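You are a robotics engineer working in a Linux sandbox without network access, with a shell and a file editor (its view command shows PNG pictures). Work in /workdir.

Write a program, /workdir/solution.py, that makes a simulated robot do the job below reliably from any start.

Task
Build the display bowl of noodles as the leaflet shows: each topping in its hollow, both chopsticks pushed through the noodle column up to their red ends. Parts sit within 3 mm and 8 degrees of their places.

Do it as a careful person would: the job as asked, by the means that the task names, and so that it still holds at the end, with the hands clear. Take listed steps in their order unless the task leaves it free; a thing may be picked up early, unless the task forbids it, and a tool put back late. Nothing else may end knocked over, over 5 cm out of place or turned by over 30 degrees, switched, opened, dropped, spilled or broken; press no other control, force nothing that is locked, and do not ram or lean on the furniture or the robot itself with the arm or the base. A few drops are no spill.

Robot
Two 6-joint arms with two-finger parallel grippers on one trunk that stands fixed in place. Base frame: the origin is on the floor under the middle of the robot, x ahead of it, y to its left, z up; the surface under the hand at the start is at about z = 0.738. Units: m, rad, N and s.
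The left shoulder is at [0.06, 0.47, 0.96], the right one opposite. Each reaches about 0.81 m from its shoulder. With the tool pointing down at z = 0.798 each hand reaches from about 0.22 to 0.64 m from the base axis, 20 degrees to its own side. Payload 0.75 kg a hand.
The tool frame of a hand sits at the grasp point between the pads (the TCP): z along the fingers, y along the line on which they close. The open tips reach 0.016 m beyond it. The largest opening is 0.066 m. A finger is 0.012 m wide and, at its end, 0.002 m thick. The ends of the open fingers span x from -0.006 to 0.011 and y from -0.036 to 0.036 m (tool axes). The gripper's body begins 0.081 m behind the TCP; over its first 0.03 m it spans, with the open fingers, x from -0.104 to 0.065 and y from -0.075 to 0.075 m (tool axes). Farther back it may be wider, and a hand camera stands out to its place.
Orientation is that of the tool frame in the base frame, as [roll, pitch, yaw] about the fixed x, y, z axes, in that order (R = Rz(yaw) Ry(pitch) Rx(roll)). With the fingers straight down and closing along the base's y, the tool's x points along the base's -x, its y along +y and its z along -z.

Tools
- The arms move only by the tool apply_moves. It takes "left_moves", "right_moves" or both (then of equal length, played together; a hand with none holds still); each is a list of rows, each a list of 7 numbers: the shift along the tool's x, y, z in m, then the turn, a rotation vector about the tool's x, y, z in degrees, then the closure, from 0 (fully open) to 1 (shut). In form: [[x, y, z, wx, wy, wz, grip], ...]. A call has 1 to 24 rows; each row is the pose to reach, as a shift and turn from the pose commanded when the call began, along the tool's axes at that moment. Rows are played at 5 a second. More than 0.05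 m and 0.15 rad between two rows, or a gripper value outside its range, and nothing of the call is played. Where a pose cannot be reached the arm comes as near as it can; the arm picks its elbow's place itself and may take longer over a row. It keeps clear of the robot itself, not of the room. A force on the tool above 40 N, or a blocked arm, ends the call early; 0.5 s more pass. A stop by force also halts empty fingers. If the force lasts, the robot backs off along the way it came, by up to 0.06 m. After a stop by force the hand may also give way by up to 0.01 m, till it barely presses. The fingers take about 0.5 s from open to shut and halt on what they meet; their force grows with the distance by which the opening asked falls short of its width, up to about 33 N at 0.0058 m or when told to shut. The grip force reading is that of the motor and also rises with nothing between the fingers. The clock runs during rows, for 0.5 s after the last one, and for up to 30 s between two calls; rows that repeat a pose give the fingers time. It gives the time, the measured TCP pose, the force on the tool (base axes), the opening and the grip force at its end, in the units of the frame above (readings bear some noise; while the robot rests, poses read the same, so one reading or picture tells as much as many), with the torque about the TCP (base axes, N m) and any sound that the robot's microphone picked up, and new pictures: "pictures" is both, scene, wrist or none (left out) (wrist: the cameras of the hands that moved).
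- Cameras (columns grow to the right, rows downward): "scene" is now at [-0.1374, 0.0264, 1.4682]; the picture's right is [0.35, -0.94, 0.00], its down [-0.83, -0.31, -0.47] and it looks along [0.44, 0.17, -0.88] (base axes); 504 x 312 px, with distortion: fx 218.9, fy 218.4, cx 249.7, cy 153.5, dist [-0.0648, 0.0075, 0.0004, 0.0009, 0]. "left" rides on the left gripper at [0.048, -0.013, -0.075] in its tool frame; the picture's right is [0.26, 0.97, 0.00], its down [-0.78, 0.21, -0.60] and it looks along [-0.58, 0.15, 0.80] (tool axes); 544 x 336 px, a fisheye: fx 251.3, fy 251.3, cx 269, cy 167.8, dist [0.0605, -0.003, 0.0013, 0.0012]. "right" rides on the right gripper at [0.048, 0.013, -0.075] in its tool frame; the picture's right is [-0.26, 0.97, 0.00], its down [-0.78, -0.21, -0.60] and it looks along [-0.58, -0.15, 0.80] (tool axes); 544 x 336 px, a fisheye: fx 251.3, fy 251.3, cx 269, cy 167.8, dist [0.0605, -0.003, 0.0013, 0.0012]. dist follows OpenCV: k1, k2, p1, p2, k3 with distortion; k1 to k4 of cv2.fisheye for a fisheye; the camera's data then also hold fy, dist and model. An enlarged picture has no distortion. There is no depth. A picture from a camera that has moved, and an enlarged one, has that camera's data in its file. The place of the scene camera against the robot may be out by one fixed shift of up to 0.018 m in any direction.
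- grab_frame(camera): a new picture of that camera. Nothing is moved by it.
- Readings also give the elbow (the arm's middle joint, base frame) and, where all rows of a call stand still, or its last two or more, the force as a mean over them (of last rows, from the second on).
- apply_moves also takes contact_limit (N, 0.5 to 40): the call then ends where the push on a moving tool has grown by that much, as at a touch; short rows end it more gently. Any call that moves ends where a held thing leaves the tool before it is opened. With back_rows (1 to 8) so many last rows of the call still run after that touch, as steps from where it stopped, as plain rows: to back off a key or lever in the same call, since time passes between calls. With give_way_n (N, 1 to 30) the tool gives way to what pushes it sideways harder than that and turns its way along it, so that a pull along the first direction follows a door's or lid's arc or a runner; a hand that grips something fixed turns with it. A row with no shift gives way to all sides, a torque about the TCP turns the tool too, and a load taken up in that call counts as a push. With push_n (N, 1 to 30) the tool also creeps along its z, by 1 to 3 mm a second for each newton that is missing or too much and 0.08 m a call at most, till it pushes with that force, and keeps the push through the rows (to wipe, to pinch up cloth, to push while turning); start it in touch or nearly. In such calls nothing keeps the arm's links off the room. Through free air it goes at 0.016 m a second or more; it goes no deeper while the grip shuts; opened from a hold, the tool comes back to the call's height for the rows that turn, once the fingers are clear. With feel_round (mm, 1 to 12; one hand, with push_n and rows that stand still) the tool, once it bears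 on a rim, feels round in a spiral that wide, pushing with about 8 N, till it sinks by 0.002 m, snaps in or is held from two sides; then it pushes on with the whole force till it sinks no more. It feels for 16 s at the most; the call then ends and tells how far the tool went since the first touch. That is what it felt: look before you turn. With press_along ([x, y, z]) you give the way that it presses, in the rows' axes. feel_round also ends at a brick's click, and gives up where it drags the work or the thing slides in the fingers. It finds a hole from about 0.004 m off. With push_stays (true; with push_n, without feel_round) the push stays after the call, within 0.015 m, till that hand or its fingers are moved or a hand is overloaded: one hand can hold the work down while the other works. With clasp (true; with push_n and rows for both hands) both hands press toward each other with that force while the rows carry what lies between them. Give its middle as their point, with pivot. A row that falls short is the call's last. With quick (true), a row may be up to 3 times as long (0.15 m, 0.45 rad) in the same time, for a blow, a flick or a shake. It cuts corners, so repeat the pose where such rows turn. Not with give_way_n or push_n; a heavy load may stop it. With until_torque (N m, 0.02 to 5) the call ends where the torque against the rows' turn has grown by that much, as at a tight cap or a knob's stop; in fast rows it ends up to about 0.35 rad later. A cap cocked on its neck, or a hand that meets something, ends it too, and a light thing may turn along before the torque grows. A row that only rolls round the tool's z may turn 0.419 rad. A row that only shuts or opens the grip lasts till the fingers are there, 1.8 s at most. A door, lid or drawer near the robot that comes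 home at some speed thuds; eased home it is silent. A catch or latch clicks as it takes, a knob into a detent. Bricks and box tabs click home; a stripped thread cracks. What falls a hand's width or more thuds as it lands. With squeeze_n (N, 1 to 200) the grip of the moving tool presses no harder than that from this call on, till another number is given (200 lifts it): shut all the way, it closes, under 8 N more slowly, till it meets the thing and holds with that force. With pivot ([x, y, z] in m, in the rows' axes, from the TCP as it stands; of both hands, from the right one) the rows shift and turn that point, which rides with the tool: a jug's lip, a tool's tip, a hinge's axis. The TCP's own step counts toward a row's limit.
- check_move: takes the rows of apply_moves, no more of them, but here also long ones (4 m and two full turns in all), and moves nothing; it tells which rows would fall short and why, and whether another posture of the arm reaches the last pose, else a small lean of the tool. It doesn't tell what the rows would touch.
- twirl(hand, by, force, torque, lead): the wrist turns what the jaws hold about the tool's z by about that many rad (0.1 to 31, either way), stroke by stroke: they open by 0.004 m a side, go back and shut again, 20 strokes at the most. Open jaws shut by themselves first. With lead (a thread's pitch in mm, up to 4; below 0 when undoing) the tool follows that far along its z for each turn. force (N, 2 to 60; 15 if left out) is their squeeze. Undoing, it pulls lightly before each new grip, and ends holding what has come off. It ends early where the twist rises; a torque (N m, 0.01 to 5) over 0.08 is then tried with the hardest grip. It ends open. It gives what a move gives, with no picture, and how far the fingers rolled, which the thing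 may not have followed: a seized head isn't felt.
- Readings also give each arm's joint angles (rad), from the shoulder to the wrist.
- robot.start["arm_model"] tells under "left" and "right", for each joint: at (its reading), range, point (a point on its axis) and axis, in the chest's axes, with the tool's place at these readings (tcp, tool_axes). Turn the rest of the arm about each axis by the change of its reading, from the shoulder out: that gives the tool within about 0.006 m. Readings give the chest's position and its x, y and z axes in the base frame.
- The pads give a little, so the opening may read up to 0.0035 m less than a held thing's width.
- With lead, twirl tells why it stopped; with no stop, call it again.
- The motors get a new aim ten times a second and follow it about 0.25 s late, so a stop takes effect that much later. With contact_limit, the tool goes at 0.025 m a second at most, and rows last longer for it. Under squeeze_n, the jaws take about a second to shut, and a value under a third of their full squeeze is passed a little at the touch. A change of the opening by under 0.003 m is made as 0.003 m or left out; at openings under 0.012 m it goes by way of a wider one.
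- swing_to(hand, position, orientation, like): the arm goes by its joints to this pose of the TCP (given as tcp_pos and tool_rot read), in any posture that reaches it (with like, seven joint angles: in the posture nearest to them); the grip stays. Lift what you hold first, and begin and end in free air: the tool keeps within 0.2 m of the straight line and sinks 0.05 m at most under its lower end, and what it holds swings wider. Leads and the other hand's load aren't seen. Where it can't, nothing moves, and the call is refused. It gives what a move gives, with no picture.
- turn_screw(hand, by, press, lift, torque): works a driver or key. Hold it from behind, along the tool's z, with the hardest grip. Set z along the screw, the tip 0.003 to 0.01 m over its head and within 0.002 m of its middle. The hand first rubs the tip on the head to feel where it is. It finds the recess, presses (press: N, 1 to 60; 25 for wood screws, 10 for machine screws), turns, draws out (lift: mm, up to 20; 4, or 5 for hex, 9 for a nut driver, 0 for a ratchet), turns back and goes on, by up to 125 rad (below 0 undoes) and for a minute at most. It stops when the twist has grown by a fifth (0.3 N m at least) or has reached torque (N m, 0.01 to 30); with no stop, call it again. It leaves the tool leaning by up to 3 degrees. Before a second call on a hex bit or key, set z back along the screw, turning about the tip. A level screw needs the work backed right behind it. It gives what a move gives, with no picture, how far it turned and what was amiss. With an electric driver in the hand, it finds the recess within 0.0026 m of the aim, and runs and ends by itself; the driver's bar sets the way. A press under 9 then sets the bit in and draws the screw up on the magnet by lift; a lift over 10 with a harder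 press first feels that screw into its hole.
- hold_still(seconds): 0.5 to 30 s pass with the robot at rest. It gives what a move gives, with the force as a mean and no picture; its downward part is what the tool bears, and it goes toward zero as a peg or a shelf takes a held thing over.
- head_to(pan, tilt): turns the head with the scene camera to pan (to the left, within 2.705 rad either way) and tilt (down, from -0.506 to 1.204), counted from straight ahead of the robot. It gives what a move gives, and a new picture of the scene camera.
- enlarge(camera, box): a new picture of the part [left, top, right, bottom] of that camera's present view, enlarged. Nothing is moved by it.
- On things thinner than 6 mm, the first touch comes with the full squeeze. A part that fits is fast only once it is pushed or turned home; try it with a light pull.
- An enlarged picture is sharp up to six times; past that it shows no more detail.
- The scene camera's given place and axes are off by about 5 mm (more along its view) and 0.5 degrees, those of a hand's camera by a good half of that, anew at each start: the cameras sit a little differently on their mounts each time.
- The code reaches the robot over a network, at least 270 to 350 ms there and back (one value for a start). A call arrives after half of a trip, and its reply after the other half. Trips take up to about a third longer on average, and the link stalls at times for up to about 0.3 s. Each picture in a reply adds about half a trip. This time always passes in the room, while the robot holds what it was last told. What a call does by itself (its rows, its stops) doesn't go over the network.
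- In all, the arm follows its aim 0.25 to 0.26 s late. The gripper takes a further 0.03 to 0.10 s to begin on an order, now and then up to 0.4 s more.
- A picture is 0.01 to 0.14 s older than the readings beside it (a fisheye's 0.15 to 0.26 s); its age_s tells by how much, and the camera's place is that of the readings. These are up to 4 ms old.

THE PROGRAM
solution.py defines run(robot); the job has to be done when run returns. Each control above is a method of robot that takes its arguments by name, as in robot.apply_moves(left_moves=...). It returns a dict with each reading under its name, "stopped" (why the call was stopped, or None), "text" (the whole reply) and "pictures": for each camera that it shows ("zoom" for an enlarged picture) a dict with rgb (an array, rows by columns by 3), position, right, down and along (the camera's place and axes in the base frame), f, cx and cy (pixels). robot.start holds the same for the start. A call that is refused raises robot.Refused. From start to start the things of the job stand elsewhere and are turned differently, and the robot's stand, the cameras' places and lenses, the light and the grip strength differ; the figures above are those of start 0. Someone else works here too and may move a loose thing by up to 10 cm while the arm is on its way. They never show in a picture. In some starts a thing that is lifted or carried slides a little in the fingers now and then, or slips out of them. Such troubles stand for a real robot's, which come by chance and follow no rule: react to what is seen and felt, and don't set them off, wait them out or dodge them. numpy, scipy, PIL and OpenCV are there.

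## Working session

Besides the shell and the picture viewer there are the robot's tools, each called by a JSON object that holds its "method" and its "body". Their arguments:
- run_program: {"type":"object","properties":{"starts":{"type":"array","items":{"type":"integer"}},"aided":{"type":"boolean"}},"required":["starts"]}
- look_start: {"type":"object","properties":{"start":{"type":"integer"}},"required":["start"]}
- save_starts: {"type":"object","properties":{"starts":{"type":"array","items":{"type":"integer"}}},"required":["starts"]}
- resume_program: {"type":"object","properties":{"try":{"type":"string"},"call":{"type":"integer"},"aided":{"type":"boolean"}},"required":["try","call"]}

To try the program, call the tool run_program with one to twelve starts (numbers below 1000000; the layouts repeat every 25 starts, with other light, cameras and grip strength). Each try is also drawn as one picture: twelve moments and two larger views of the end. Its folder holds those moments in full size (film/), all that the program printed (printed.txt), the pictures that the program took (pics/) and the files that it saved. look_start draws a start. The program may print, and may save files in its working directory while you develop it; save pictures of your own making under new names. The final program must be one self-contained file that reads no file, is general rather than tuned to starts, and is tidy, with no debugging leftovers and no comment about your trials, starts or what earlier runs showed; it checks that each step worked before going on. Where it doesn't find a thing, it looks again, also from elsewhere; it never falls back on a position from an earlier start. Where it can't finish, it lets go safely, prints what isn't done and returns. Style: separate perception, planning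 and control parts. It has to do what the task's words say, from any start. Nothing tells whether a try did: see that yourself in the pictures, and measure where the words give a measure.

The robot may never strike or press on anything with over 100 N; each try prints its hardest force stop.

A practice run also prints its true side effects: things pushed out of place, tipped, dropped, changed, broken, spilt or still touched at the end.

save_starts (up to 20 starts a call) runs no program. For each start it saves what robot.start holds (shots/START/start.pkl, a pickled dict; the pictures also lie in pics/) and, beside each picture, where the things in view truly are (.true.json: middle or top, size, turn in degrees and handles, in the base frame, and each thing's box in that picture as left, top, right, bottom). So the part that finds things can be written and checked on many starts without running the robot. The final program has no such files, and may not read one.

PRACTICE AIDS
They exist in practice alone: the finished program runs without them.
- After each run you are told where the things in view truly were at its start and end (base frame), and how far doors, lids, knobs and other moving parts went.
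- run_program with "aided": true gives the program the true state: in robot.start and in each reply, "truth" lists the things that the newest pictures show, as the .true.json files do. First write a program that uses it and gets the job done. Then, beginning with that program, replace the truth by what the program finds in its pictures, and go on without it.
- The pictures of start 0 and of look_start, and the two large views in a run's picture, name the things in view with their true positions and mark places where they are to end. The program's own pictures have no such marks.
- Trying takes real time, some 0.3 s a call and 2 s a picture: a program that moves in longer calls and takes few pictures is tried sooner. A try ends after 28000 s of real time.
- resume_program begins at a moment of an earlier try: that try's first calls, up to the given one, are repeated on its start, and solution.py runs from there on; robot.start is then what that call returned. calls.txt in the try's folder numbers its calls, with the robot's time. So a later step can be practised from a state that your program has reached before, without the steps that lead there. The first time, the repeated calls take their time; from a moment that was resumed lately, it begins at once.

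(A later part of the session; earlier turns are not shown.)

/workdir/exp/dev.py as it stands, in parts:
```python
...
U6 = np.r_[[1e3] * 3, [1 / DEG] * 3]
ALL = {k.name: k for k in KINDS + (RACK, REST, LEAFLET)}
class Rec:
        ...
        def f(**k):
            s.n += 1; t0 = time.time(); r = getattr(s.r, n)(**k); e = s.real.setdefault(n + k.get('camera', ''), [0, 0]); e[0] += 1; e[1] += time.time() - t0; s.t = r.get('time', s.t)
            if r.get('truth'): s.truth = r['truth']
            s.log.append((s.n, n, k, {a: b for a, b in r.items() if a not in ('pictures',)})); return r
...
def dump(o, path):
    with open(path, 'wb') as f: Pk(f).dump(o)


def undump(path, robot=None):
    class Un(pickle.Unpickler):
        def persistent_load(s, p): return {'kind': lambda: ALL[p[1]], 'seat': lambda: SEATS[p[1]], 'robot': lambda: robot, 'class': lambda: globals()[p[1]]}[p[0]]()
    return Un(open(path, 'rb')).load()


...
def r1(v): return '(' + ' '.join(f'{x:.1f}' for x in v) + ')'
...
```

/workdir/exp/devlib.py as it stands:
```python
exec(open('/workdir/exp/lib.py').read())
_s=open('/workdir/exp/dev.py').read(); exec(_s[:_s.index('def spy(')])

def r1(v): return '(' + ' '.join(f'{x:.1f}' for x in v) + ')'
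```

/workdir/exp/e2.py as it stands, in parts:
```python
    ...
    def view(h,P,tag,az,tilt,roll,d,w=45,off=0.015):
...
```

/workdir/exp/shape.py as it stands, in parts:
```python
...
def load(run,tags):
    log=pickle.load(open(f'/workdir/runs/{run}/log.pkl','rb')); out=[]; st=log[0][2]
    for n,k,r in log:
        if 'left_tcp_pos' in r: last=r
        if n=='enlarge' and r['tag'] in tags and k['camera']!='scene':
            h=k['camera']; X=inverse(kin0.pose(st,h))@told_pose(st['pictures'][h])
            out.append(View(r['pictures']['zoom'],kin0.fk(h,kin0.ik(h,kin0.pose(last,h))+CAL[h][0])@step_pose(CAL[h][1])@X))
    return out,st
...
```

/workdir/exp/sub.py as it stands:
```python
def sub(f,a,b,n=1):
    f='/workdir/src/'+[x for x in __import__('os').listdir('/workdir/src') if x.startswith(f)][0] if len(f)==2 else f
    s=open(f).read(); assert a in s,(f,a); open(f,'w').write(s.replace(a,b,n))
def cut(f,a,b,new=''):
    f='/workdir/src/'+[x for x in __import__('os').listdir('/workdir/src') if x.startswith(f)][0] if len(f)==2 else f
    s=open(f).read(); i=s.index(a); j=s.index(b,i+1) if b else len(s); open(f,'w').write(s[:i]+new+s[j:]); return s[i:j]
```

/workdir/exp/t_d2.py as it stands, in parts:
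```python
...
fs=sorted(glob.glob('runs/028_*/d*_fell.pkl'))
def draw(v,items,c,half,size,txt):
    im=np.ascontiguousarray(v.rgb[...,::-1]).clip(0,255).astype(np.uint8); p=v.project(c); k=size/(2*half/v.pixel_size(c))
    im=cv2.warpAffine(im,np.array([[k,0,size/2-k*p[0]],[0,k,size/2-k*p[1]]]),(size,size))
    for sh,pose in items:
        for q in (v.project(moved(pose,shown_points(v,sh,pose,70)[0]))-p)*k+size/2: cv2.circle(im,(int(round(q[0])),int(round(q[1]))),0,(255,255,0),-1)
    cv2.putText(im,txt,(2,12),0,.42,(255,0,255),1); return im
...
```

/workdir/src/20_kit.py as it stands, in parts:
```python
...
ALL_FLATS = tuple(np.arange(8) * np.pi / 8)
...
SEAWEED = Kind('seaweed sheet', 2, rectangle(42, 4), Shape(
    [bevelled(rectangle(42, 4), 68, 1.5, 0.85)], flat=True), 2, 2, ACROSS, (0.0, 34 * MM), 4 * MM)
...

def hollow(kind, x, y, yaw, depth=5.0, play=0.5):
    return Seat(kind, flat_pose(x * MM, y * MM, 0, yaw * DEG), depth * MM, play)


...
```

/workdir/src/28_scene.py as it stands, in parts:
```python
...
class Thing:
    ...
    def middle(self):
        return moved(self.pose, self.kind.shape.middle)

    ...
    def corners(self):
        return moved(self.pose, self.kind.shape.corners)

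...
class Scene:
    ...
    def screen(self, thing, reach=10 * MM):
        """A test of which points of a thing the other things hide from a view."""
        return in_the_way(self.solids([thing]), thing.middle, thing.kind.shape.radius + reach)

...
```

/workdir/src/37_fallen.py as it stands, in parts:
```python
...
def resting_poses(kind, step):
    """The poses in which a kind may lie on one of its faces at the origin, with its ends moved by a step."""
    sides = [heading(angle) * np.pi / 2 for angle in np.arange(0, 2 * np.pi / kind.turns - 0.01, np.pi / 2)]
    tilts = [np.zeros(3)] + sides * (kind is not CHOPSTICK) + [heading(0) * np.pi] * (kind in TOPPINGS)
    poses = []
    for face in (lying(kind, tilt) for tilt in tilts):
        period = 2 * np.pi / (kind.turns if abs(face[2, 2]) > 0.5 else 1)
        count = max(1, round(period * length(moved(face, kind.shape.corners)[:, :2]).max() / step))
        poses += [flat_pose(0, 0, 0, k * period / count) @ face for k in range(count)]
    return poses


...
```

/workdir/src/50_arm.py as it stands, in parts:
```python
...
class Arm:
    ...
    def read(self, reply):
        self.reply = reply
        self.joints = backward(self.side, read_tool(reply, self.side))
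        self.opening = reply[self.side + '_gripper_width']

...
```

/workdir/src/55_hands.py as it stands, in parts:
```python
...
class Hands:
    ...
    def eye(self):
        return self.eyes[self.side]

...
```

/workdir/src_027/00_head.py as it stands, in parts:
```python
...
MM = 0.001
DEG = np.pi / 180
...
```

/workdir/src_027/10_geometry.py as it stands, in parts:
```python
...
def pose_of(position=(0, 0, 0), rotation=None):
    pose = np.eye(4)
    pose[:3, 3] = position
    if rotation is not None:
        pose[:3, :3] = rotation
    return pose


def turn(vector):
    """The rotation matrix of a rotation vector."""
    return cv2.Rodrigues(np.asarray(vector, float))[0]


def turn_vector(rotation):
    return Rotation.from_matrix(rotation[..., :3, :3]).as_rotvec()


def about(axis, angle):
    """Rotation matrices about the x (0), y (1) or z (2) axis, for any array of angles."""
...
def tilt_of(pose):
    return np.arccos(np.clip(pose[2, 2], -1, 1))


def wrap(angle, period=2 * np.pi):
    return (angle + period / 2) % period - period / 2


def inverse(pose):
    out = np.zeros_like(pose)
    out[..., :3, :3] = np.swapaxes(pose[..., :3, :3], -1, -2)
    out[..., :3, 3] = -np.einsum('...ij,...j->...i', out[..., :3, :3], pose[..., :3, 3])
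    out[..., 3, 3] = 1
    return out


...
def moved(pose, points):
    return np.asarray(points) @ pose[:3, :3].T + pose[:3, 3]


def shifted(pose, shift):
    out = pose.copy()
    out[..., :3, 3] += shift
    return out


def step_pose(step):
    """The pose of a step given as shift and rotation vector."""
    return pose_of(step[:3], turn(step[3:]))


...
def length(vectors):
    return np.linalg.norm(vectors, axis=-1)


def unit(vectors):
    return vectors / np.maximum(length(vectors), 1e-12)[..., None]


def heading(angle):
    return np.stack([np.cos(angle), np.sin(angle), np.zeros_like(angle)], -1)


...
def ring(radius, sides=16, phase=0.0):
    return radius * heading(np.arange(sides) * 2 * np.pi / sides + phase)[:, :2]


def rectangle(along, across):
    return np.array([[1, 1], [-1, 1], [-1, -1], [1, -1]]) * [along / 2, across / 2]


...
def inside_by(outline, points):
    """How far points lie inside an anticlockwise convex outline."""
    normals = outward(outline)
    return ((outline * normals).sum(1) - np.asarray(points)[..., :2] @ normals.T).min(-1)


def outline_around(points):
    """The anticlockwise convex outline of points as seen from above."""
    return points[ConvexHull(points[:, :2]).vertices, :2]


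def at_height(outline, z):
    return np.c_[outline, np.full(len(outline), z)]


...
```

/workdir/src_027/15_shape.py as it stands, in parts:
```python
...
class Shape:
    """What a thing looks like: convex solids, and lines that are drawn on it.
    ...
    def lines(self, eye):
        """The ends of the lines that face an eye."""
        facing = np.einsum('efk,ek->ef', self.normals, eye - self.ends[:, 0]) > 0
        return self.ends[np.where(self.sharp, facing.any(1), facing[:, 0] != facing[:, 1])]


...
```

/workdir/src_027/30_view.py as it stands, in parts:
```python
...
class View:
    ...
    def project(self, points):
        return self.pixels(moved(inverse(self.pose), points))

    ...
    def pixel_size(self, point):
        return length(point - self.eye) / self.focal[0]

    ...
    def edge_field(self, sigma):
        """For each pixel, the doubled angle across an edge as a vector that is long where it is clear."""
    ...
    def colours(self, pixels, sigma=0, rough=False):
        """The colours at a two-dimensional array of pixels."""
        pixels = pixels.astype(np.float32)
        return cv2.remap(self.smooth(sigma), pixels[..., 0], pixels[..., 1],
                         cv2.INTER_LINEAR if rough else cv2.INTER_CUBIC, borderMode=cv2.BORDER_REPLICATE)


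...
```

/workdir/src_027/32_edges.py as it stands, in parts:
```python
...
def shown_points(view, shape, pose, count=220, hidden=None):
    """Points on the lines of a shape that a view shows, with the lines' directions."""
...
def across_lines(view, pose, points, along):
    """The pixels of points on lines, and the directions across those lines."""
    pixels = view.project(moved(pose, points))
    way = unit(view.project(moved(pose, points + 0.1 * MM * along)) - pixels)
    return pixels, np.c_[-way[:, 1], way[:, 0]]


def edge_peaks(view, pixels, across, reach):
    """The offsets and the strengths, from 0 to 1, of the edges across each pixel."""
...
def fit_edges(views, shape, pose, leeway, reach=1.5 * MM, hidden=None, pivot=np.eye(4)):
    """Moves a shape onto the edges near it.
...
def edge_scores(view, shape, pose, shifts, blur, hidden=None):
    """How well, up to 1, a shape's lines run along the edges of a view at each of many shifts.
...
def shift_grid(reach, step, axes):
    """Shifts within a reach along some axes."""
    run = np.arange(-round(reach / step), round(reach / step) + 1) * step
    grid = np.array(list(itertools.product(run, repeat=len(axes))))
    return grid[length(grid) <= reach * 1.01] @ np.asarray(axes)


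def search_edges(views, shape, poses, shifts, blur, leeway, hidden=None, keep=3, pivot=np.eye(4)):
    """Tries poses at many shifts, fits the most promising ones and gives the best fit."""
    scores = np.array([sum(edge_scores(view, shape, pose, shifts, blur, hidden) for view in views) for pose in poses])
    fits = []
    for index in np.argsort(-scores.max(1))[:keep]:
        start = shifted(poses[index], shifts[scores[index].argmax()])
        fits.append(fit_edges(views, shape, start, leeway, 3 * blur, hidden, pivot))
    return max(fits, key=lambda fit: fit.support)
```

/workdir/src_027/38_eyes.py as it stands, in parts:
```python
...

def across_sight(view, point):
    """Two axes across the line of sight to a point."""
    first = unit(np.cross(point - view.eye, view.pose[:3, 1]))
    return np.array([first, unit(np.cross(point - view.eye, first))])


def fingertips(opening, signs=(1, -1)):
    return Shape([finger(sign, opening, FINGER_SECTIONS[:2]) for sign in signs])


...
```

```bash
cd /workdir && python3 - <<'E'
exec(open('exp/sub.py').read())
s=cut('38','def across_sight','def fingertips')
sub('32','def search_edges',s+'def search_edges')
open('src/37_fallen.py','a').write('''

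def evidence(view, shape, pose, support):
    """How much speaks for a pose: its support beyond chance, and more so the longer its lines are."""
    ends = view.project(moved(pose, shape.lines(moved(inverse(pose), view.eye))))
    return (support - 0.15) * length(ends[:, 1] - ends[:, 0]).sum() ** 0.3


def fit_freely(view, shape, pose, hidden):
    """The fit of a shape that may move and turn in every way."""
    leeway = np.r_[np.full(3, 6 * MM), np.full(3, 8 * DEG)]
    shifts = shift_grid(2 * MM, 0.5 * MM, across_sight(view, pose[:3, 3]))
    return search_edges([view], shape, [pose], shifts, 0.6 * MM, leeway, hidden, pivot=pose_of(shape.middle))


def find_fallen(view, thing, hidden):
    """The fit of a part that lies in any way near where it is suspected.

    The likeliest of many poses are varied by less and less, and then tried the other ways up and round.
    """
    def likeliest(poses, reach, blur, count):
        shifts = shift_grid(reach, 1.2 * blur, across_sight(view, thing.middle))
        scores = np.array([edge_scores(view, shape, pose, shifts, blur, hidden) for pose in poses])
        order = np.argsort([-evidence(view, shape, *each) for each in zip(poses, scores.max(1))])
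        return [shifted(poses[k], shifts[scores[k].argmax()]) for k in order[:count]]

    def varied(poses, by, count):
        return poses + [shifted(turned_in_place(kind, pose, step[:3] * np.minimum(by / levers, 0.35)), sight * step[3] * 5 * MM)
                        for pose in poses for step in dice.normal(size=(count, 4))]

    def best_fit(poses):
        return max((fit_freely(view, shape, pose, hidden) for pose in poses), key=lambda fit: evidence(view, shape, fit.pose, fit.support))

    kind, shape, dice = thing.kind, thing.kind.shape, np.random.default_rng(0)
    levers = length(np.cross((shape.corners - shape.middle)[:, None], np.eye(3))).max(0)
    sight = unit(thing.middle - view.eye)
    flat = [shifted(pose, np.r_[thing.middle[:2], thing.corners[:, 2].min()]) for pose in resting_poses(kind, 4 * MM)]
    poses = likeliest(flat, 32 * MM, 1.6 * MM, 12) + likeliest(varied(flat, 20 * MM, 1500 // len(flat)), 32 * MM, 1.6 * MM, 24)
    poses = [likeliest(varied([pose], 3 * MM, 16), 4 * MM, 1.1 * MM, 1)[0] for pose in poses]
    fit = best_fit(likeliest(poses, 2 * MM, 0.8 * MM, 14))
    flips = [turned_in_place(kind, fit.pose, turn_vector(pose)) for pose in resting_poses(kind, 2 * MM)]
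    return best_fit([fit.pose] + likeliest(flips, 3 * MM, 0.6 * MM, 12))
''')
sub('37','''        period = 2 * np.pi / (kind.turns if abs(face[2, 2]) > 0.5 else 1)''','''        period = 2 * np.pi / (1, kind.looks, kind.turns)[round(face[2, 2])]''')
sub('20','def hollow(','''def turned_in_place(kind, pose, vector):
    """A part's pose after a turn about its middle, in its own axes."""
    return pose @ pose_of(kind.shape.middle, turn(vector)) @ pose_of(-kind.shape.middle)


def hollow(''')
E
cat > exp/t_d3.py <<'E'
exec(open('exp/t_d2.py').read().split('def one(')[0])
import sys
sus=pickle.load(open('exp/suspects.pkl','rb'))
def one(i):
    kind,new,off,last,bv,mos,views,scene,noodles,models,sk=undump(fs[i]); scene.cleared=[]
    if not views: return []
    scene.loose=[t for k,t in enumerate(scene.loose) if k not in sk]
    c=np.array(new[0]['centre'])+off; out=[]
    th=Thing(kind,sus[i]) if sus[i] is not None else None
    if th is None or length(th.middle-c)>.03:
        th=Thing(kind,shifted(resting_poses(kind,.01)[-1],np.r_[c[:2]+.01,scene.table]))
    for v in views:
        t0=time.time(); f=find_fallen(v,th,scene.screen(th,30*MM)); t=Thing(kind,f.pose)
        out.append((i,kind.name,f,new[0].get('tilt',0),(t.middle-c)*1e3,time.time()-t0,draw(v,[(kind.shape,f.pose)],c,kind.shape.radius+.008,190,f'{i} {f.support:.2f} {tilt_of(f.pose)/DEG:.0f}/{new[0].get("tilt",0)}')))
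    return out
if __name__=='__main__':
    ids=[int(a) for a in sys.argv[1:]] or range(len(fs))
    with mp.Pool(2) as p: res=sum(p.map(one,ids,1),[])
    bad=[r for r in res if abs(tilt_of(r[2].pose)/DEG-r[3])>8 or length(r[4])>8]
    good=[r for r in res if not any(r is b for b in bad)]
    print(len(res),'bad',len(bad),'time',max(r[5] for r in res),'good support',np.percentile([r[2].support for r in good],[0,5,25,50]),'err',np.percentile([length(r[4]) for r in good],[50,90]),'tilt',np.percentile([abs(tilt_of(r[2].pose)/DEG-r[3]) for r in good],[50,90,100]))
    for r in bad: print(r[0],r[1],f'{r[2].support:.2f} tilt {tilt_of(r[2].pose)/DEG:.0f}/{r[3]}',r1(r[4]))
    ims=[r[6] for r in (bad if len(sys.argv)==1 or len(res)>24 else res)][:40]
    while len(ims)%8 or not ims: ims.append(res[0][6]*0)
    cv2.imwrite('/tmp/m.png',np.vstack([np.hstack(ims[k:k+8]) for k in range(0,len(ims),8)]))
E
export OMP_NUM_THREADS=1 OPENBLAS_NUM_THREADS=1; time timeout 570 python3 exp/t_d3.py 12 29 13 65 31 56 20 61 44 70 49 64 78 27 77 79 80 6 7 14 15 22 23 32 40 50 57 58 66 73
```

```text
60 bad 18 time 23.616865873336792 good support [0.75 0.81 0.87 0.92] err [1.97 3.51] tilt [0.6  2.19 7.67]
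29 pork slice 0.00 tilt 75/18 (-33.3 0.1 -84.9)
29 pork slice 0.00 tilt 121/18 (-37.4 -3.4 -75.1)
13 butter cube 0.87 tilt 1/180 (0.7 -1.5 -0.2)
65 butter cube 0.79 tilt 4/180 (-0.7 -0.9 -0.3)
65 butter cube 0.68 tilt 14/180 (-1.2 -0.6 -0.5)
31 butter cube 0.79 tilt 25/90 (-10.2 -7.6 -27.3)
20 bamboo shoot 0.82 tilt 177/90 (1.1 -1.2 0.2)
61 bamboo shoot 0.85 tilt 176/90 (-0.1 -1.0 -0.5)
61 bamboo shoot 0.00 tilt 114/90 (-18.5 40.3 -3.9)
44 fish cake 0.91 tilt 159/180 (-2.3 -3.7 -6.1)
44 fish cake 0.82 tilt 143/180 (0.7 -5.6 -4.7)
70 fish cake 0.80 tilt 141/90 (5.0 -18.5 32.1)
64 mushroom 0.71 tilt 110/180 (-35.1 1.2 34.3)
80 butter cube 0.97 tilt 175/0 (0.8 0.7 -0.1)
15 seaweed sheet 0.94 tilt 72/107 (0.7 0.6 -0.5)
15 seaweed sheet 0.96 tilt 72/107 (0.8 1.3 -0.9)
66 seaweed sheet 0.92 tilt 78/102 (-1.6 -0.5 -2.7)
66 seaweed sheet 0.91 tilt 77/102 (-1.6 -0.5 -0.5)
real	6m39.958s
user	12m53.556s
sys	0m4.096s
```

View /tmp/m.png

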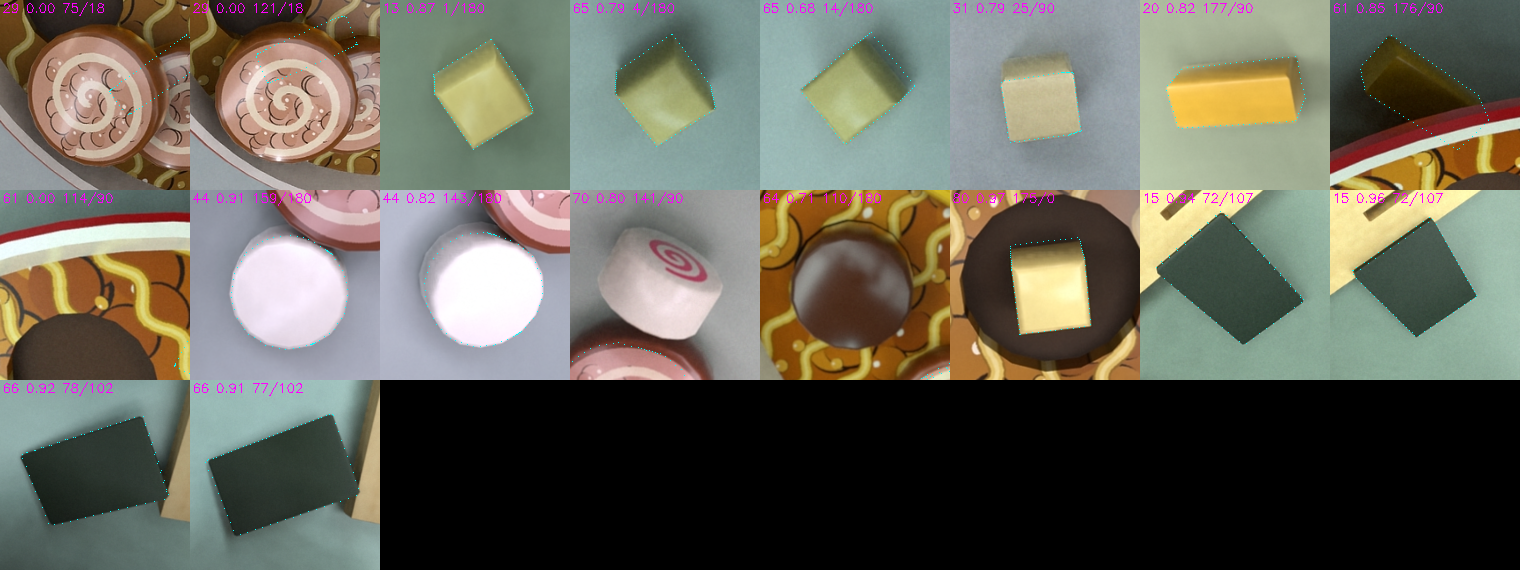

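```bash
cd /workdir && python3 - <<'E'
exec(open('exp/sub.py').read())
cut('37','def evidence(',None,'''def evidence(view, shape, pose, hidden):
    """The length of a shape's lines that lie right on edges of a view, less that of those which do not."""
    points, along = shown_points(view, shape, pose, 700, hidden)
    if len(points) < 12:
        return -1.0
    size = view.pixel_size(pose[:3, 3])
    pixels, across = across_lines(view, pose, points, along)
    offsets, strengths = edge_peaks(view, pixels, across, 4.0)
    hits = (strengths * np.exp(-0.5 * (offsets * size / (SIG * MM)) ** POW)).max(1)
    gaps = length(np.diff(pixels, axis=0)) * size
    return (hits[1:] - LEVEL) @ np.minimum(gaps, np.percentile(gaps, 75))


SIG, POW, LEVEL = 0.25, 4, 0.4


def fit_loosely(view, shape, poses, swivel, hidden):
    """The best fit near some poses, in a view whose camera may be a little off."""
    shifts = shift_grid(4.2 * MM, 0.7 * MM, across_sight(view, moved(poses[0], shape.middle)))
    leeway = np.r_[np.full(3, 3 * MM), np.full(3, swivel)]
    return search_edges([view], shape, poses, shifts, 0.6 * MM, leeway, hidden, pivot=pose_of(shape.middle))


def guess_fallen(view, thing, hidden):
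    """Poses, flat on a face and leaning, in which a view may show a part near where it is suspected."""
    def likeliest(poses, reach, blur, count):
        shifts = shift_grid(reach, 1.3 * blur, across_sight(view, thing.middle))
        scores = np.array([edge_scores(view, shape, pose, shifts, blur) for pose in poses])
        return [shifted(poses[k], shifts[scores[k].argmax()]) for k in np.argsort(-scores.max(1))[:count]]

    def varied(poses, by, count):
        return poses + [shifted(turned_in_place(kind, pose, step[:3] * np.minimum(by / levers, 0.35)), sight * step[3] * 5 * MM)
                        for pose in poses for step in dice.normal(size=(count, 4))]

    def best(poses, swivel):
        return max((fit_loosely(view, shape, [pose], swivel, hidden).pose for pose in poses),
                   key=lambda pose: evidence(view, shape, pose, hidden))

    kind, shape, dice = thing.kind, thing.kind.shape, np.random.default_rng(0)
    levers = length(np.cross((shape.corners - shape.middle)[:, None], np.eye(3))).max(0)
    sight = unit(thing.middle - view.eye)
    flat = [shifted(pose, np.r_[thing.middle[:2], thing.corners[:, 2].min()]) for pose in resting_poses(kind, 2.5 * MM)]
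    leaning = likeliest(varied(flat[::2], 20 * MM, 2400 // len(flat)), 32 * MM, 1.6 * MM, 24)
    leaning = [likeliest(varied([pose], 3 * MM, 20), 4 * MM, 1.0 * MM, 1)[0] for pose in leaning]
    return best(likeliest(flat, 32 * MM, 1.1 * MM, 10), 1 * DEG), best(likeliest(leaning, 2 * MM, 0.8 * MM, 10), 8 * DEG)


def ways_up(kind):
    """For each way up in which a part fills nearly the same space, the turns about its middle that lead there."""
    size = np.ptp(kind.shape.corners, axis=0)
    tilts = [turn(tilt) for tilt in [np.zeros(3), heading(0) * np.pi, *at_height(ring(np.pi / 2, 4), 0)]]
    yaws = np.arange(0, 2 * np.pi / kind.looks - 0.01, np.pi / 16 if kind.grips == ALL_FLATS else 2 * np.pi / kind.turns)
    return [turn_vector(tilt @ about(2, yaws)) for tilt in tilts if np.abs(np.abs(tilt) @ size - size).max() < 2.5 * MM]
''')
E
cat > exp/t_d3.py <<'E'
exec(open('exp/t_d2.py').read().split('def one(')[0])
import sys
sus=pickle.load(open('exp/suspects.pkl','rb'))
def load(i):
    kind,new,off,last,bv,mos,views,scene,noodles,models,sk=undump(fs[i]); scene.cleared=[]
    if not views: return None
    scene.loose=[t for k,t in enumerate(scene.loose) if k not in sk]
    c=np.array(new[0]['centre'])+off
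    th=Thing(kind,sus[i]) if sus[i] is not None else None
    if th is None or length(th.middle-c)>.03:
        th=Thing(kind,shifted(resting_poses(kind,.01)[-1],np.r_[c[:2]+.01,scene.table if c[2]<scene.bowl[2,3] else scene.bowl[2,3]+.004]))
    return kind,new[0].get('tilt',0),c,th,views,scene,models
def one(i):
    d=load(i)
    if not d: return i,None
    kind,tilt,c,th,views,scene,models=d
    return i,[guess_fallen(v,th,scene.screen(th,30*MM)) for v in views]
if __name__=='__main__':
    with mp.Pool(2) as p: res=dict(p.map(one,range(len(fs)),1))
    pickle.dump(res,open('exp/guesses.pkl','wb'))
E
export OMP_NUM_THREADS=1 OPENBLAS_NUM_THREADS=1; time python3 exp/t_d3.py
```

```text
real	8m22.950s
user	16m30.585s
sys	0m2.233s
```

```bash
cd /workdir && cat > exp/t_d4.py <<'E'
exec(open('exp/t_d3.py').read().split('\ndef one(')[0])
G=pickle.load(open('exp/guesses.pkl','rb'))
def one(i):
    d=load(i)
    if not d: return i,None
    kind,tilt,c,th,views,scene,models=d; hid=scene.screen(th,30*MM); sh=kind.shape
    gs=[p for g in G[i] for p in g]
    fits=[[fit_loosely(v,sh,[p],1*DEG,hid) for v in views] for p in gs]
    ev=np.array([[evidence(v,sh,f.pose,hid) for v,f in zip(views,ff)] for ff in fits])
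    tot=np.maximum(ev,0).sum(1); b=(tot*[1,.85,1,.85]).argmax()
    flips=[[fit_loosely(v,sh,[turned_in_place(kind,f.pose,t) for t in way],1.5*DEG,hid) for v,f in zip(views,fits[b])] for way in ways_up(kind)]
    return i,(kind.name,tilt,c,gs,tot,b,flips)
if __name__=='__main__':
    with mp.Pool(2) as p: res=dict(p.map(one,range(len(fs)),1))
    dump(res,'exp/flips.pkl')
    for i,r in res.items():
        if not r: continue
        name,tilt,c,gs,tot,b,flips=r; e=length(moved(gs[b],ALL[name].shape.middle)-c)*1e3
        lean=abs(wrap(tilt,90)); got=abs(wrap(tilt_of(gs[b])/DEG,90))
        if e>6 or abs(lean-got)>5 or lean>3 or b%2: print(i,name[:5],tilt,f'e{e:.0f}',[round(tilt_of(g)/DEG) for g in gs],(tot*1e3).round(),b)
E
cat > exp/t_d5.py <<'E'
exec(open('exp/t_d3.py').read().split('\ndef one(')[0])
F=undump('exp/flips.pkl')
SETS=[(.25,4,.4),(.15,4,.4),(.35,4,.4),(.25,4,.6),(.2,2,.5)]
def one(i):
    global SIG,POW,LEVEL
    if not F[i]: return None
    kind,tilt,c,th,views,scene,models=load(i); hid=scene.screen(th,30*MM); flips=F[i][-1]
    off=np.array([abs(tilt_of(ff[0].pose)/DEG-tilt) for ff in flips]); ok=off<max(8,off.min()+1); out=[]
    for SIG,POW,LEVEL in SETS:
        ev=np.array([sum(max(evidence(v,kind.shape,f.pose,hid),-.2) for v,f in zip(views,ff)) for ff in flips])*1e3
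        k=np.where(ok,ev,-1e9).argmax(); out.append(ev[k]-np.delete(ev,k).max())
    return i,kind.name[:5],tilt,np.array(out)
if __name__=='__main__':
    with mp.Pool(2) as p: res=[r for r in p.map(one,range(len(fs)),1) if r]
    for r in res:
        if r[3].min()<15: print(*r[:3],r[3].round(1))
E
export OMP_NUM_THREADS=1 OPENBLAS_NUM_THREADS=1; time python3 exp/t_d4.py; python3 exp/t_d5.py
```

```text
5 butte 0 e0 [180, 2, 180, 84] [ 0. 13.  4.  9.] 1
12 pork  18 e19 [179, 159, 179, 163] [ 0. 51.  3. 25.] 1
15 seawe 107 e2 [91, 105, 90, 72] [ 2. 56.  0. 74.] 3
29 pork  18 e18 [179, 166, 180, 169] [ 6. 14.  0. 14.] 3
31 butte 90 e6 [90, 94, 89, 87] [10. 21. 11. 26.] 3
49 mushr 129 e4 [179, 134, 180, 134] [ 3. 42.  4. 37.] 1
58 seawe 71 e2 [90, 108, 90, 71] [12. 66.  0. 87.] 3
66 seawe 102 e5 [90, 80, 90, 78] [  3. 139.  19. 109.] 1
78 sweet 54 e2 [180, 127, 180, 126] [ 0. 58.  0. 58.] 1
81 seawe 4 e1 [90, 79, 1, 3] [ 27.  51.  63. 103.] 3
1 egg h 0 [ 75.1 -30.7 134.  -30.1 -10.4]
2 egg h 0 [ 59.1 -46.7 119.  -47.1 -29. ]
5 butte 0 [-0.  -1.4  0.5 -1.9 -1.8]
11 egg h 0 [ 43.2 -61.  111.  -66.  -41.1]
12 pork  18 [-108.4 -205.3   -8.1 -264.4 -200.5]
13 butte 180 [-2.1 -1.2 -2.3 -0.2 -0.6]
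14 seawe 90 [ 9.8 11.2 13.8  2.2  1.3]
15 seawe 107 [37.  59.4  9.2 61.8 53. ]
20 bambo 90 [-42.1 -60.3 -24.3 -43.2 -43.7]
23 seawe 90 [33.5  8.8 44.6 21.6 16.5]
28 bambo 0 [  6.  -35.8  31.2 -32.5 -26.5]
29 pork  18 [-135.3 -178.2  -84.7 -250.2 -197.6]
30 mushr 0 [62.5 -7.8 92.9 15.4 14.5]
31 butte 90 [2.3 2.7 1.6 3.2 3.1]
32 seawe 90 [3.9 0.5 4.8 2.1 2. ]
37 pork  0 [192.  -10.2 287.   26.2  34.9]
39 butte 0 [ 1.2  0.5  1.4 -0.   0.3]
46 bambo 0 [ -7.  -37.9  14.2 -47.2 -35.6]
50 seawe 90 [0.  6.4 7.2 3.6 2.5]
55 pork  0 [ 112.7 -106.5  241.1  -58.9  -37. ]
56 butte 90 [2.9 5.3 0.8 3.6 2.3]
57 seawe 90 [12.3 18.1  7.   9.   9.3]
58 seawe 71 [-30.2 -64.8   8.2 -51.2 -44.1]
61 bambo 90 [1.1 2.7 0.3 0.9 1.5]
62 egg h 0 [ 40.6 -78.5 105.6 -65.3 -47.4]
65 butte 180 [-0.9 -0.5 -1.2  1.1  0.6]
66 seawe 102 [-10.9  14.1 -18.8  -1.1   6.1]
72 butte 0 [2.7 2.  2.8 0.7 1.3]
73 seawe 90 [13.3 19.3 14.6 17.4 18.8]
78 sweet 54 [ 50.9   5.1  78.7 -19.5  -0.3]
79 sprin 0 [ 86.9   9.2 119.9  14.2  21.9]
80 butte 0 [2.8 2.8 2.8 1.7 2.3]
81 seawe 4 [ 37.7 -16.8  71.7   3.4   3.5]
real	0m18.243s
user	0m33.697s
sys	0m1.597s
```

```bash
cd /workdir && cat > exp/t_d6.py <<'E'
exec(open('exp/t_d3.py').read().split('\ndef one(')[0])
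F=undump('exp/flips.pkl'); ims=[]
for i in map(int,sys.argv[1:]):
    kind,tilt,c,th,views,scene,models=load(i); flips=F[i][-1]
    k=np.argmin([abs(tilt_of(ff[0].pose)/DEG-tilt) for ff in flips])
    for v,f in zip(views,flips[k]): 
        im=draw(v,[],c,kind.shape.radius+.003,250,f'{i} {tilt} px {v.pixel_size(c)*1e3:.2f}'); ims.append(im)
while len(ims)%6: ims.append(ims[0]*0)
cv2.imwrite('/tmp/m.png',np.vstack([np.hstack(ims[k:k+6]) for k in range(0,len(ims),6)]))
E
python3 exp/t_d6.py 5 39 72 13 65 31 56 20 28
```

```text
(no output)
```

View /tmp/m.png

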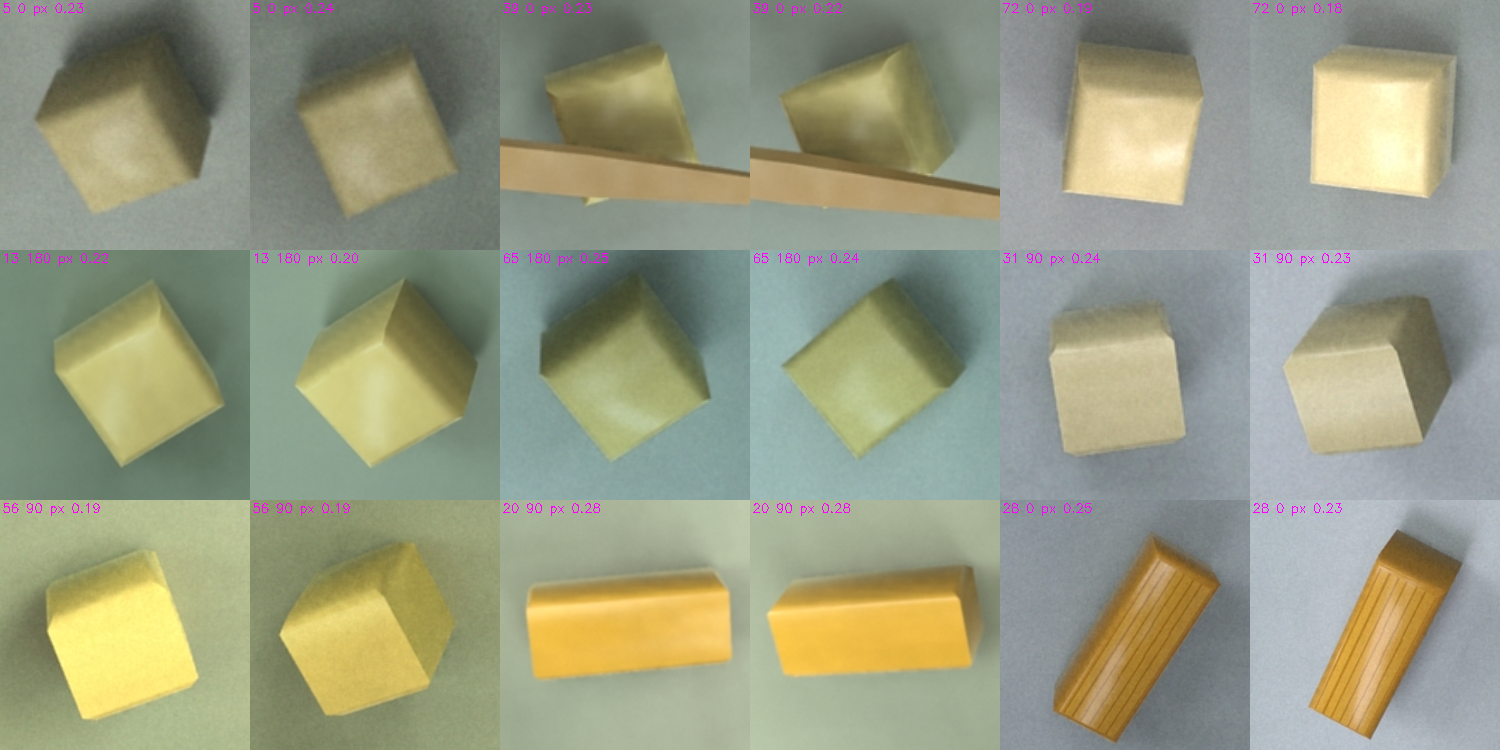

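```bash
cd /workdir && cat > exp/t_d5.py <<'E'
exec(open('exp/t_d3.py').read().split('\ndef one(')[0])
F=undump('exp/flips.pkl')
def coarse(view,shape,fit,hid):
    ends = view.project(moved(fit.pose, shape.lines(moved(inverse(fit.pose), view.eye))))
    return (fit.support-.3)*length(ends[:, 1] - ends[:, 0]).sum()*view.pixel_size(fit.pose[:3,3])*1e3
def misfit(view,shape,pose,hid):
    shape=Shape(shape.solids)
    pose=fit_edges([view],shape,pose,np.r_[np.full(3,3*MM),np.full(3,1.5*DEG)],1*MM,hid,pose_of(shape.middle)).pose
    points, along = shown_points(view, shape, pose, 700, hid)
    if len(points)<12: return np.zeros(4)
    size = view.pixel_size(pose[:3, 3])
    pixels, across = across_lines(view, pose, points, along)
    offsets, strengths = edge_peaks(view, pixels, across, 10.0)
    r=np.abs(offsets)*size/MM
    k=(strengths*np.exp(-.5*(r/.8)**2)).argmax(1); n=np.arange(len(k)); r=r[n,k]; s=strengths[n,k]
    gaps = length(np.diff(pixels, axis=0)) * size/MM; gaps=np.r_[0,np.minimum(gaps, np.percentile(gaps, 75))]
    hull=cv2.approxPolyDP(cv2.convexHull(view.project(moved(pose,shape.corners)).astype(np.float32)),1.5*MM/size,True)[:,0]
    near=(length(pixels[:,None]-hull).min(1)*size<3*MM)
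    x,y=across.T; e=cv2.remap(view.edge_field(1.0),pixels[None].astype(np.float32),None,cv2.INTER_LINEAR)[0]
    ag=e[:,0]*(x*x-y*y)+e[:,1]*2*x*y
    return np.array([(gaps*s*np.clip(r-.12,0,.5)).sum(),(gaps*near*s*np.clip(r,0,.6)).sum(),(gaps*near*(length(e)-ag)).sum(),(gaps*(length(e)-ag)).sum()])
def one(i):
    if not F[i]: return None
    kind,tilt,c,th,views,scene,models=load(i); hid=scene.screen(th,30*MM); flips=F[i][-1]
    off=np.array([abs(tilt_of(ff[0].pose)/DEG-tilt) for ff in flips]); ok=off<max(8,off.min()+1); out=[]
    ev=np.array([sum(np.r_[coarse(v,kind.shape,f,hid),-misfit(v,kind.shape,f.pose,hid)] for v,f in zip(views,ff)) for ff in flips])
    for e in ev.T:
        k=np.where(ok,e,-1e9).argmax(); out.append(e[k]-np.delete(e,k).max())
    return i,kind.name[:5],tilt,np.array(out),ev[:,0].max()
if __name__=='__main__':
    with mp.Pool(2) as p: res=[r for r in p.map(one,range(len(fs)),1) if r]
    for r in sorted(res,key=lambda r:r[1]):
        if r[3][0]<.2*r[4]: print(*r[:3],r[3].round(2),round(r[4]))
E
export OMP_NUM_THREADS=1 OPENBLAS_NUM_THREADS=1; python3 exp/t_d5.py
```

```text
61 bambo 90 [-1.05 -0.32  0.07  0.25  0.16] 28
5 butte 0 [ 3.   -0.46 -0.29 -0.28 -0.51] 52
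13 butte 180 [-4.23  0.27  0.31  0.22  0.25] 80
31 butte 90 [1.71 1.48 1.18 0.68 0.27] 63
39 butte 0 [ 3.54 -0.02 -0.06 -0.22 -0.3 ] 57
56 butte 90 [4.53 1.36 1.3  0.9  0.33] 73
65 butte 180 [-4.63  0.51  0.28  0.48  0.58] 71
72 butte 0 [ 5.37 -0.03 -0.47 -0.39 -0.31] 77
80 butte 0 [ 6.54  0.   -0.02 -0.13 -0.15] 101
29 pork  18 [-1.05  5.36  5.17 13.41 15.99] 104
6 seawe 90 [55.5   1.21  0.71  0.65  0.48] 394
7 seawe 90 [30.43  0.29  0.18  1.53  1.47] 412
14 seawe 90 [22.88  0.67  1.11  0.52  0.43] 382
15 seawe 107 [-109.56   -0.36    0.59   -0.3    -0.89] 380
22 seawe 90 [61.46  0.28  0.28  0.26  0.19] 380
23 seawe 90 [37.1   0.52  0.39  0.24  0.33] 381
32 seawe 90 [11.52  0.41  0.23  0.42  0.41] 391
40 seawe 90 [65.03  0.27  0.59  3.33  3.3 ] 374
50 seawe 90 [26.17  0.51  0.15  0.52  0.5 ] 389
57 seawe 90 [12.23  0.05  0.33  0.99  0.95] 342
66 seawe 102 [-37.81   2.17   0.55  -1.25  -0.88] 346
73 seawe 90 [60.12  8.63  0.63  3.12  2.58] 307
```

```bash
cd /workdir && cat > exp/t_d7.py <<'E'
exec(open('exp/t_d5.py').read().split('\ndef one(')[0])
ims=[]
for i in [6,7,14,15,22,23,32,40,50,57,58,66,73,81,31,56,61,20]:
    kind,tilt,c,th,views,scene,models=load(i); hid=scene.screen(th,30*MM); flips=F[i][-1]
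    m=np.array([[misfit(v,kind.shape,f.pose,hid) for v,f in zip(views,ff)] for ff in flips])
    print(i,kind.name[:4],tilt,[round(tilt_of(ff[0].pose)/DEG) for ff in flips],*[r1(10*(m[:,k,j]-m[:,k,j].min())) for j in (1,2)[:1+(kind is SEAWEED)] for k in range(2)])
    if kind is SEAWEED:
        v=views[0]; pose=flips[0][0].pose
        ims.append(np.vstack([draw(v,[],moved(pose,np.array([x,0,z])*MM),.005,100,f'{i} z{z}') for z in (0,68) for x in (-21,21)]))
print(undump(fs[6])[1])
cv2.imwrite('/tmp/m.png',np.hstack(ims))
E
python3 exp/t_d7.py
```

```text
6 seaw 90 [90, 90] (0.0 8.8) (1.7 0.0) (3.9 0.0) (0.0 10.4)
7 seaw 90 [90, 90] (0.3 0.0) (1.5 0.0) (0.0 0.5) (0.0 14.8)
14 seaw 90 [89, 90] (7.3 0.0) (3.9 0.0) (0.0 4.5) (0.0 0.6)
15 seaw 107 [72, 108] (0.0 3.2) (9.1 0.0) (0.0 0.7) (0.0 2.3)
22 seaw 90 [89, 90] (0.7 0.0) (0.0 3.5) (0.0 3.3) (0.7 0.0)
23 seaw 90 [89, 90] (9.4 0.0) (0.0 13.4) (2.5 0.0) (0.0 0.1)
32 seaw 90 [90, 90] (2.2 0.0) (0.0 0.0) (1.5 0.0) (2.7 0.0)
40 seaw 90 [89, 90] (1.7 0.0) (4.2 0.0) (9.7 0.0) (23.6 0.0)
50 seaw 90 [90, 89] (0.5 0.0) (0.9 0.0) (10.1 0.0) (0.0 4.9)
57 seaw 90 [90, 90] (3.4 0.0) (0.0 0.1) (0.0 8.8) (0.0 1.1)
58 seaw 71 [71, 110] (2.2 0.0) (0.0 5.5) (0.0 1.2) (11.3 0.0)
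66 seaw 102 [79, 100] (9.4 0.0) (0.0 3.9) (0.0 8.8) (0.0 3.8)
73 seaw 90 [90, 90] (12.8 0.0) (0.0 6.5) (31.2 0.0) (0.1 0.0)
81 seaw 4 [4, 176] (0.0 18.5) (1.2 0.0) (0.0 36.4) (0.0 5.0)
31 butt 90 [88, 92, 176, 94, 4, 86] (18.0 0.0 12.5 23.6 15.9 24.4) (0.0 6.2 46.6 36.8 46.9 24.9)
56 butt 90 [91, 90, 179, 88, 2, 92] (0.0 3.2 13.5 44.2 26.3 28.8) (0.0 9.8 32.1 24.2 28.3 37.6)
61 bamb 90 [90, 90, 178, 2] (0.0 21.0 0.7 3.4) (0.0 0.0 0.0 0.0)
20 bamb 90 [180, 0, 88, 91] (3.1 6.4 31.7 0.0) (0.0 4.4 7.1 1.9)
[{'name': 'plastic seaweed sheet', 'centre': [0.549, 0.193, 0.733], 'size': [0.042, 0.004, 0.068], 'yaw': -180.0, 'tilt': 90, 'foot_top_z': [0.731, 0.735]}]
```

View /tmp/m.png

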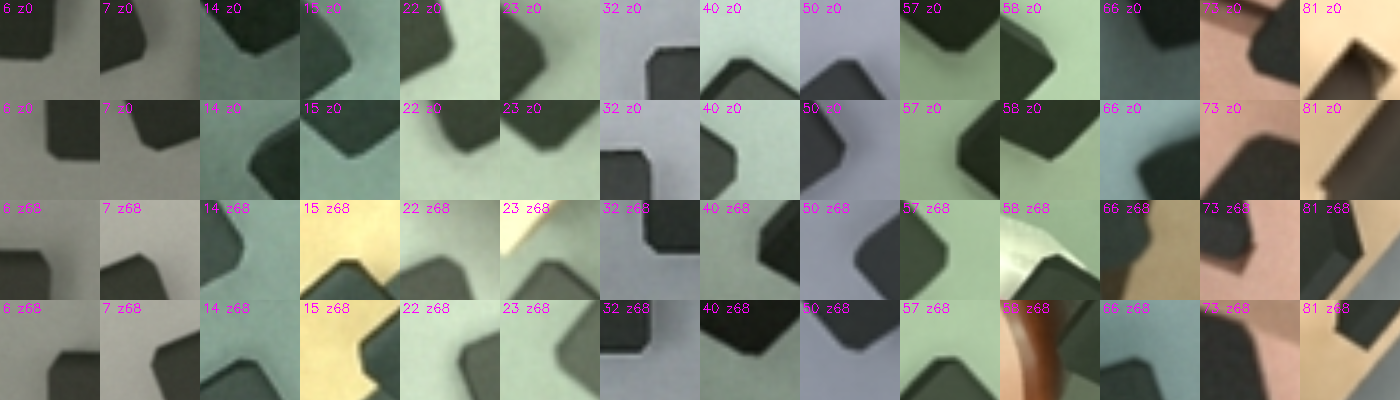

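```bash
cd /workdir && cat > exp/t_d8.py <<'E'
exec(open('exp/t_d5.py').read().split('\ndef one(')[0])
def contour(v,shape,pose,hid):
    points, along = shown_points(v, Shape(shape.solids), pose, 1200, hid)
    pixels, across = across_lines(v, pose, points, along); size=v.pixel_size(pose[:3,3])/MM
    steps=np.arange(-1.6,1.6,.05)/size
    col=v.colours(pixels[:,None]+across[:,None]*steps[:,None],0.7); sl=length(col[:,2:]-col[:,:-2])
    k=sl.argmax(1); ok=(k>1)&(k<len(steps)-4)&(sl.max(1)>.4*np.median(sl.max(1)))
    return (pixels+across*steps[1:-1][k,None])[ok],size
def corners(p):
    W,T,H,a0,h0,a1,h1=p
    return np.vstack([at_height(rectangle(W-2*a,T-2*a),z) for z,a in ((0,a0),(h0,0),(H-h1,0),(H,a1))])*MM
for i in [6,7,14,15,22,23,32,40,50,57,58,66,31,56,20]:
    kind,tilt,c,th,views,scene,models=load(i); hid=scene.screen(th,30*MM); flips=F[i][-1]
    k=np.argmin([abs(tilt_of(ff[0].pose)/DEG-tilt)//5 for ff in flips]); poses=[f.pose for f in flips[k]]
    cs=[contour(v,kind.shape,p,hid) for v,p in zip(views,poses)]
    p0=np.r_[np.ptp(kind.shape.corners,axis=0)*1e3,1,1,1,1]
    def res(x):
        out=[(x[:7]-p0)*[3,3,1,.3,.3,.3,.3],x[7:]*.3]
        for n,(v,pose,(px,size)) in enumerate(zip(views,poses,cs)):
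            q=v.project(moved(pose@step_pose(x[7+6*n:13+6*n]/U6),corners(x[:7])))
            out.append(inside_by(outline_around(q),px)*size*3)
        return np.concatenate(out)
    r=least_squares(res,np.r_[p0,np.zeros(12)+.01],loss='cauchy',f_scale=.5,diff_step=None)
    print(i,kind.name[:4],tilt,r.x[:7].round(2),round(np.median(np.abs(r.fun))/3,3))
E
python3 exp/t_d8.py
```

```text
6 seaw 90 [42.02  4.08 68.05  0.89  1.52  1.1   1.43] 0.072
7 seaw 90 [42.05  3.98 68.05  1.    1.5   1.02  1.53] 0.068
14 seaw 90 [42.03  4.   68.05  1.11  1.51  1.06  1.42] 0.074
15 seaw 107 [41.98  3.97 68.17  0.97  1.64  1.09  1.61] 0.064
22 seaw 90 [41.97  4.12 68.1   0.77  1.43  1.05  1.66] 0.1
23 seaw 90 [41.99  4.   68.19  0.97  1.49  1.16  1.55] 0.099
32 seaw 90 [42.02  3.95 68.02  1.    1.5   1.03  1.44] 0.053
40 seaw 90 [41.94  3.9  68.    1.06  1.35  1.11  1.47] 0.073
50 seaw 90 [41.97  4.36 68.13  1.    1.35  1.08  1.49] 0.079
57 seaw 90 [42.01  4.01 68.11  1.14  1.43  1.08  1.48] 0.08
58 seaw 71 [42.01  3.98 68.14  0.99  1.51  1.08  1.59] 0.065
66 seaw 102 [42.    4.17 68.11  0.94  1.52  1.06  1.62] 0.08
31 butt 90 [16.25 16.32 15.84  1.62  1.67  1.63  1.64] 0.067
56 butt 90 [16.17 16.14 16.3   1.71  1.64  1.58  1.59] 0.04
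20 bamb 90 [40.51 14.96 16.6   1.1   1.68  1.28  1.26] 0.09
```

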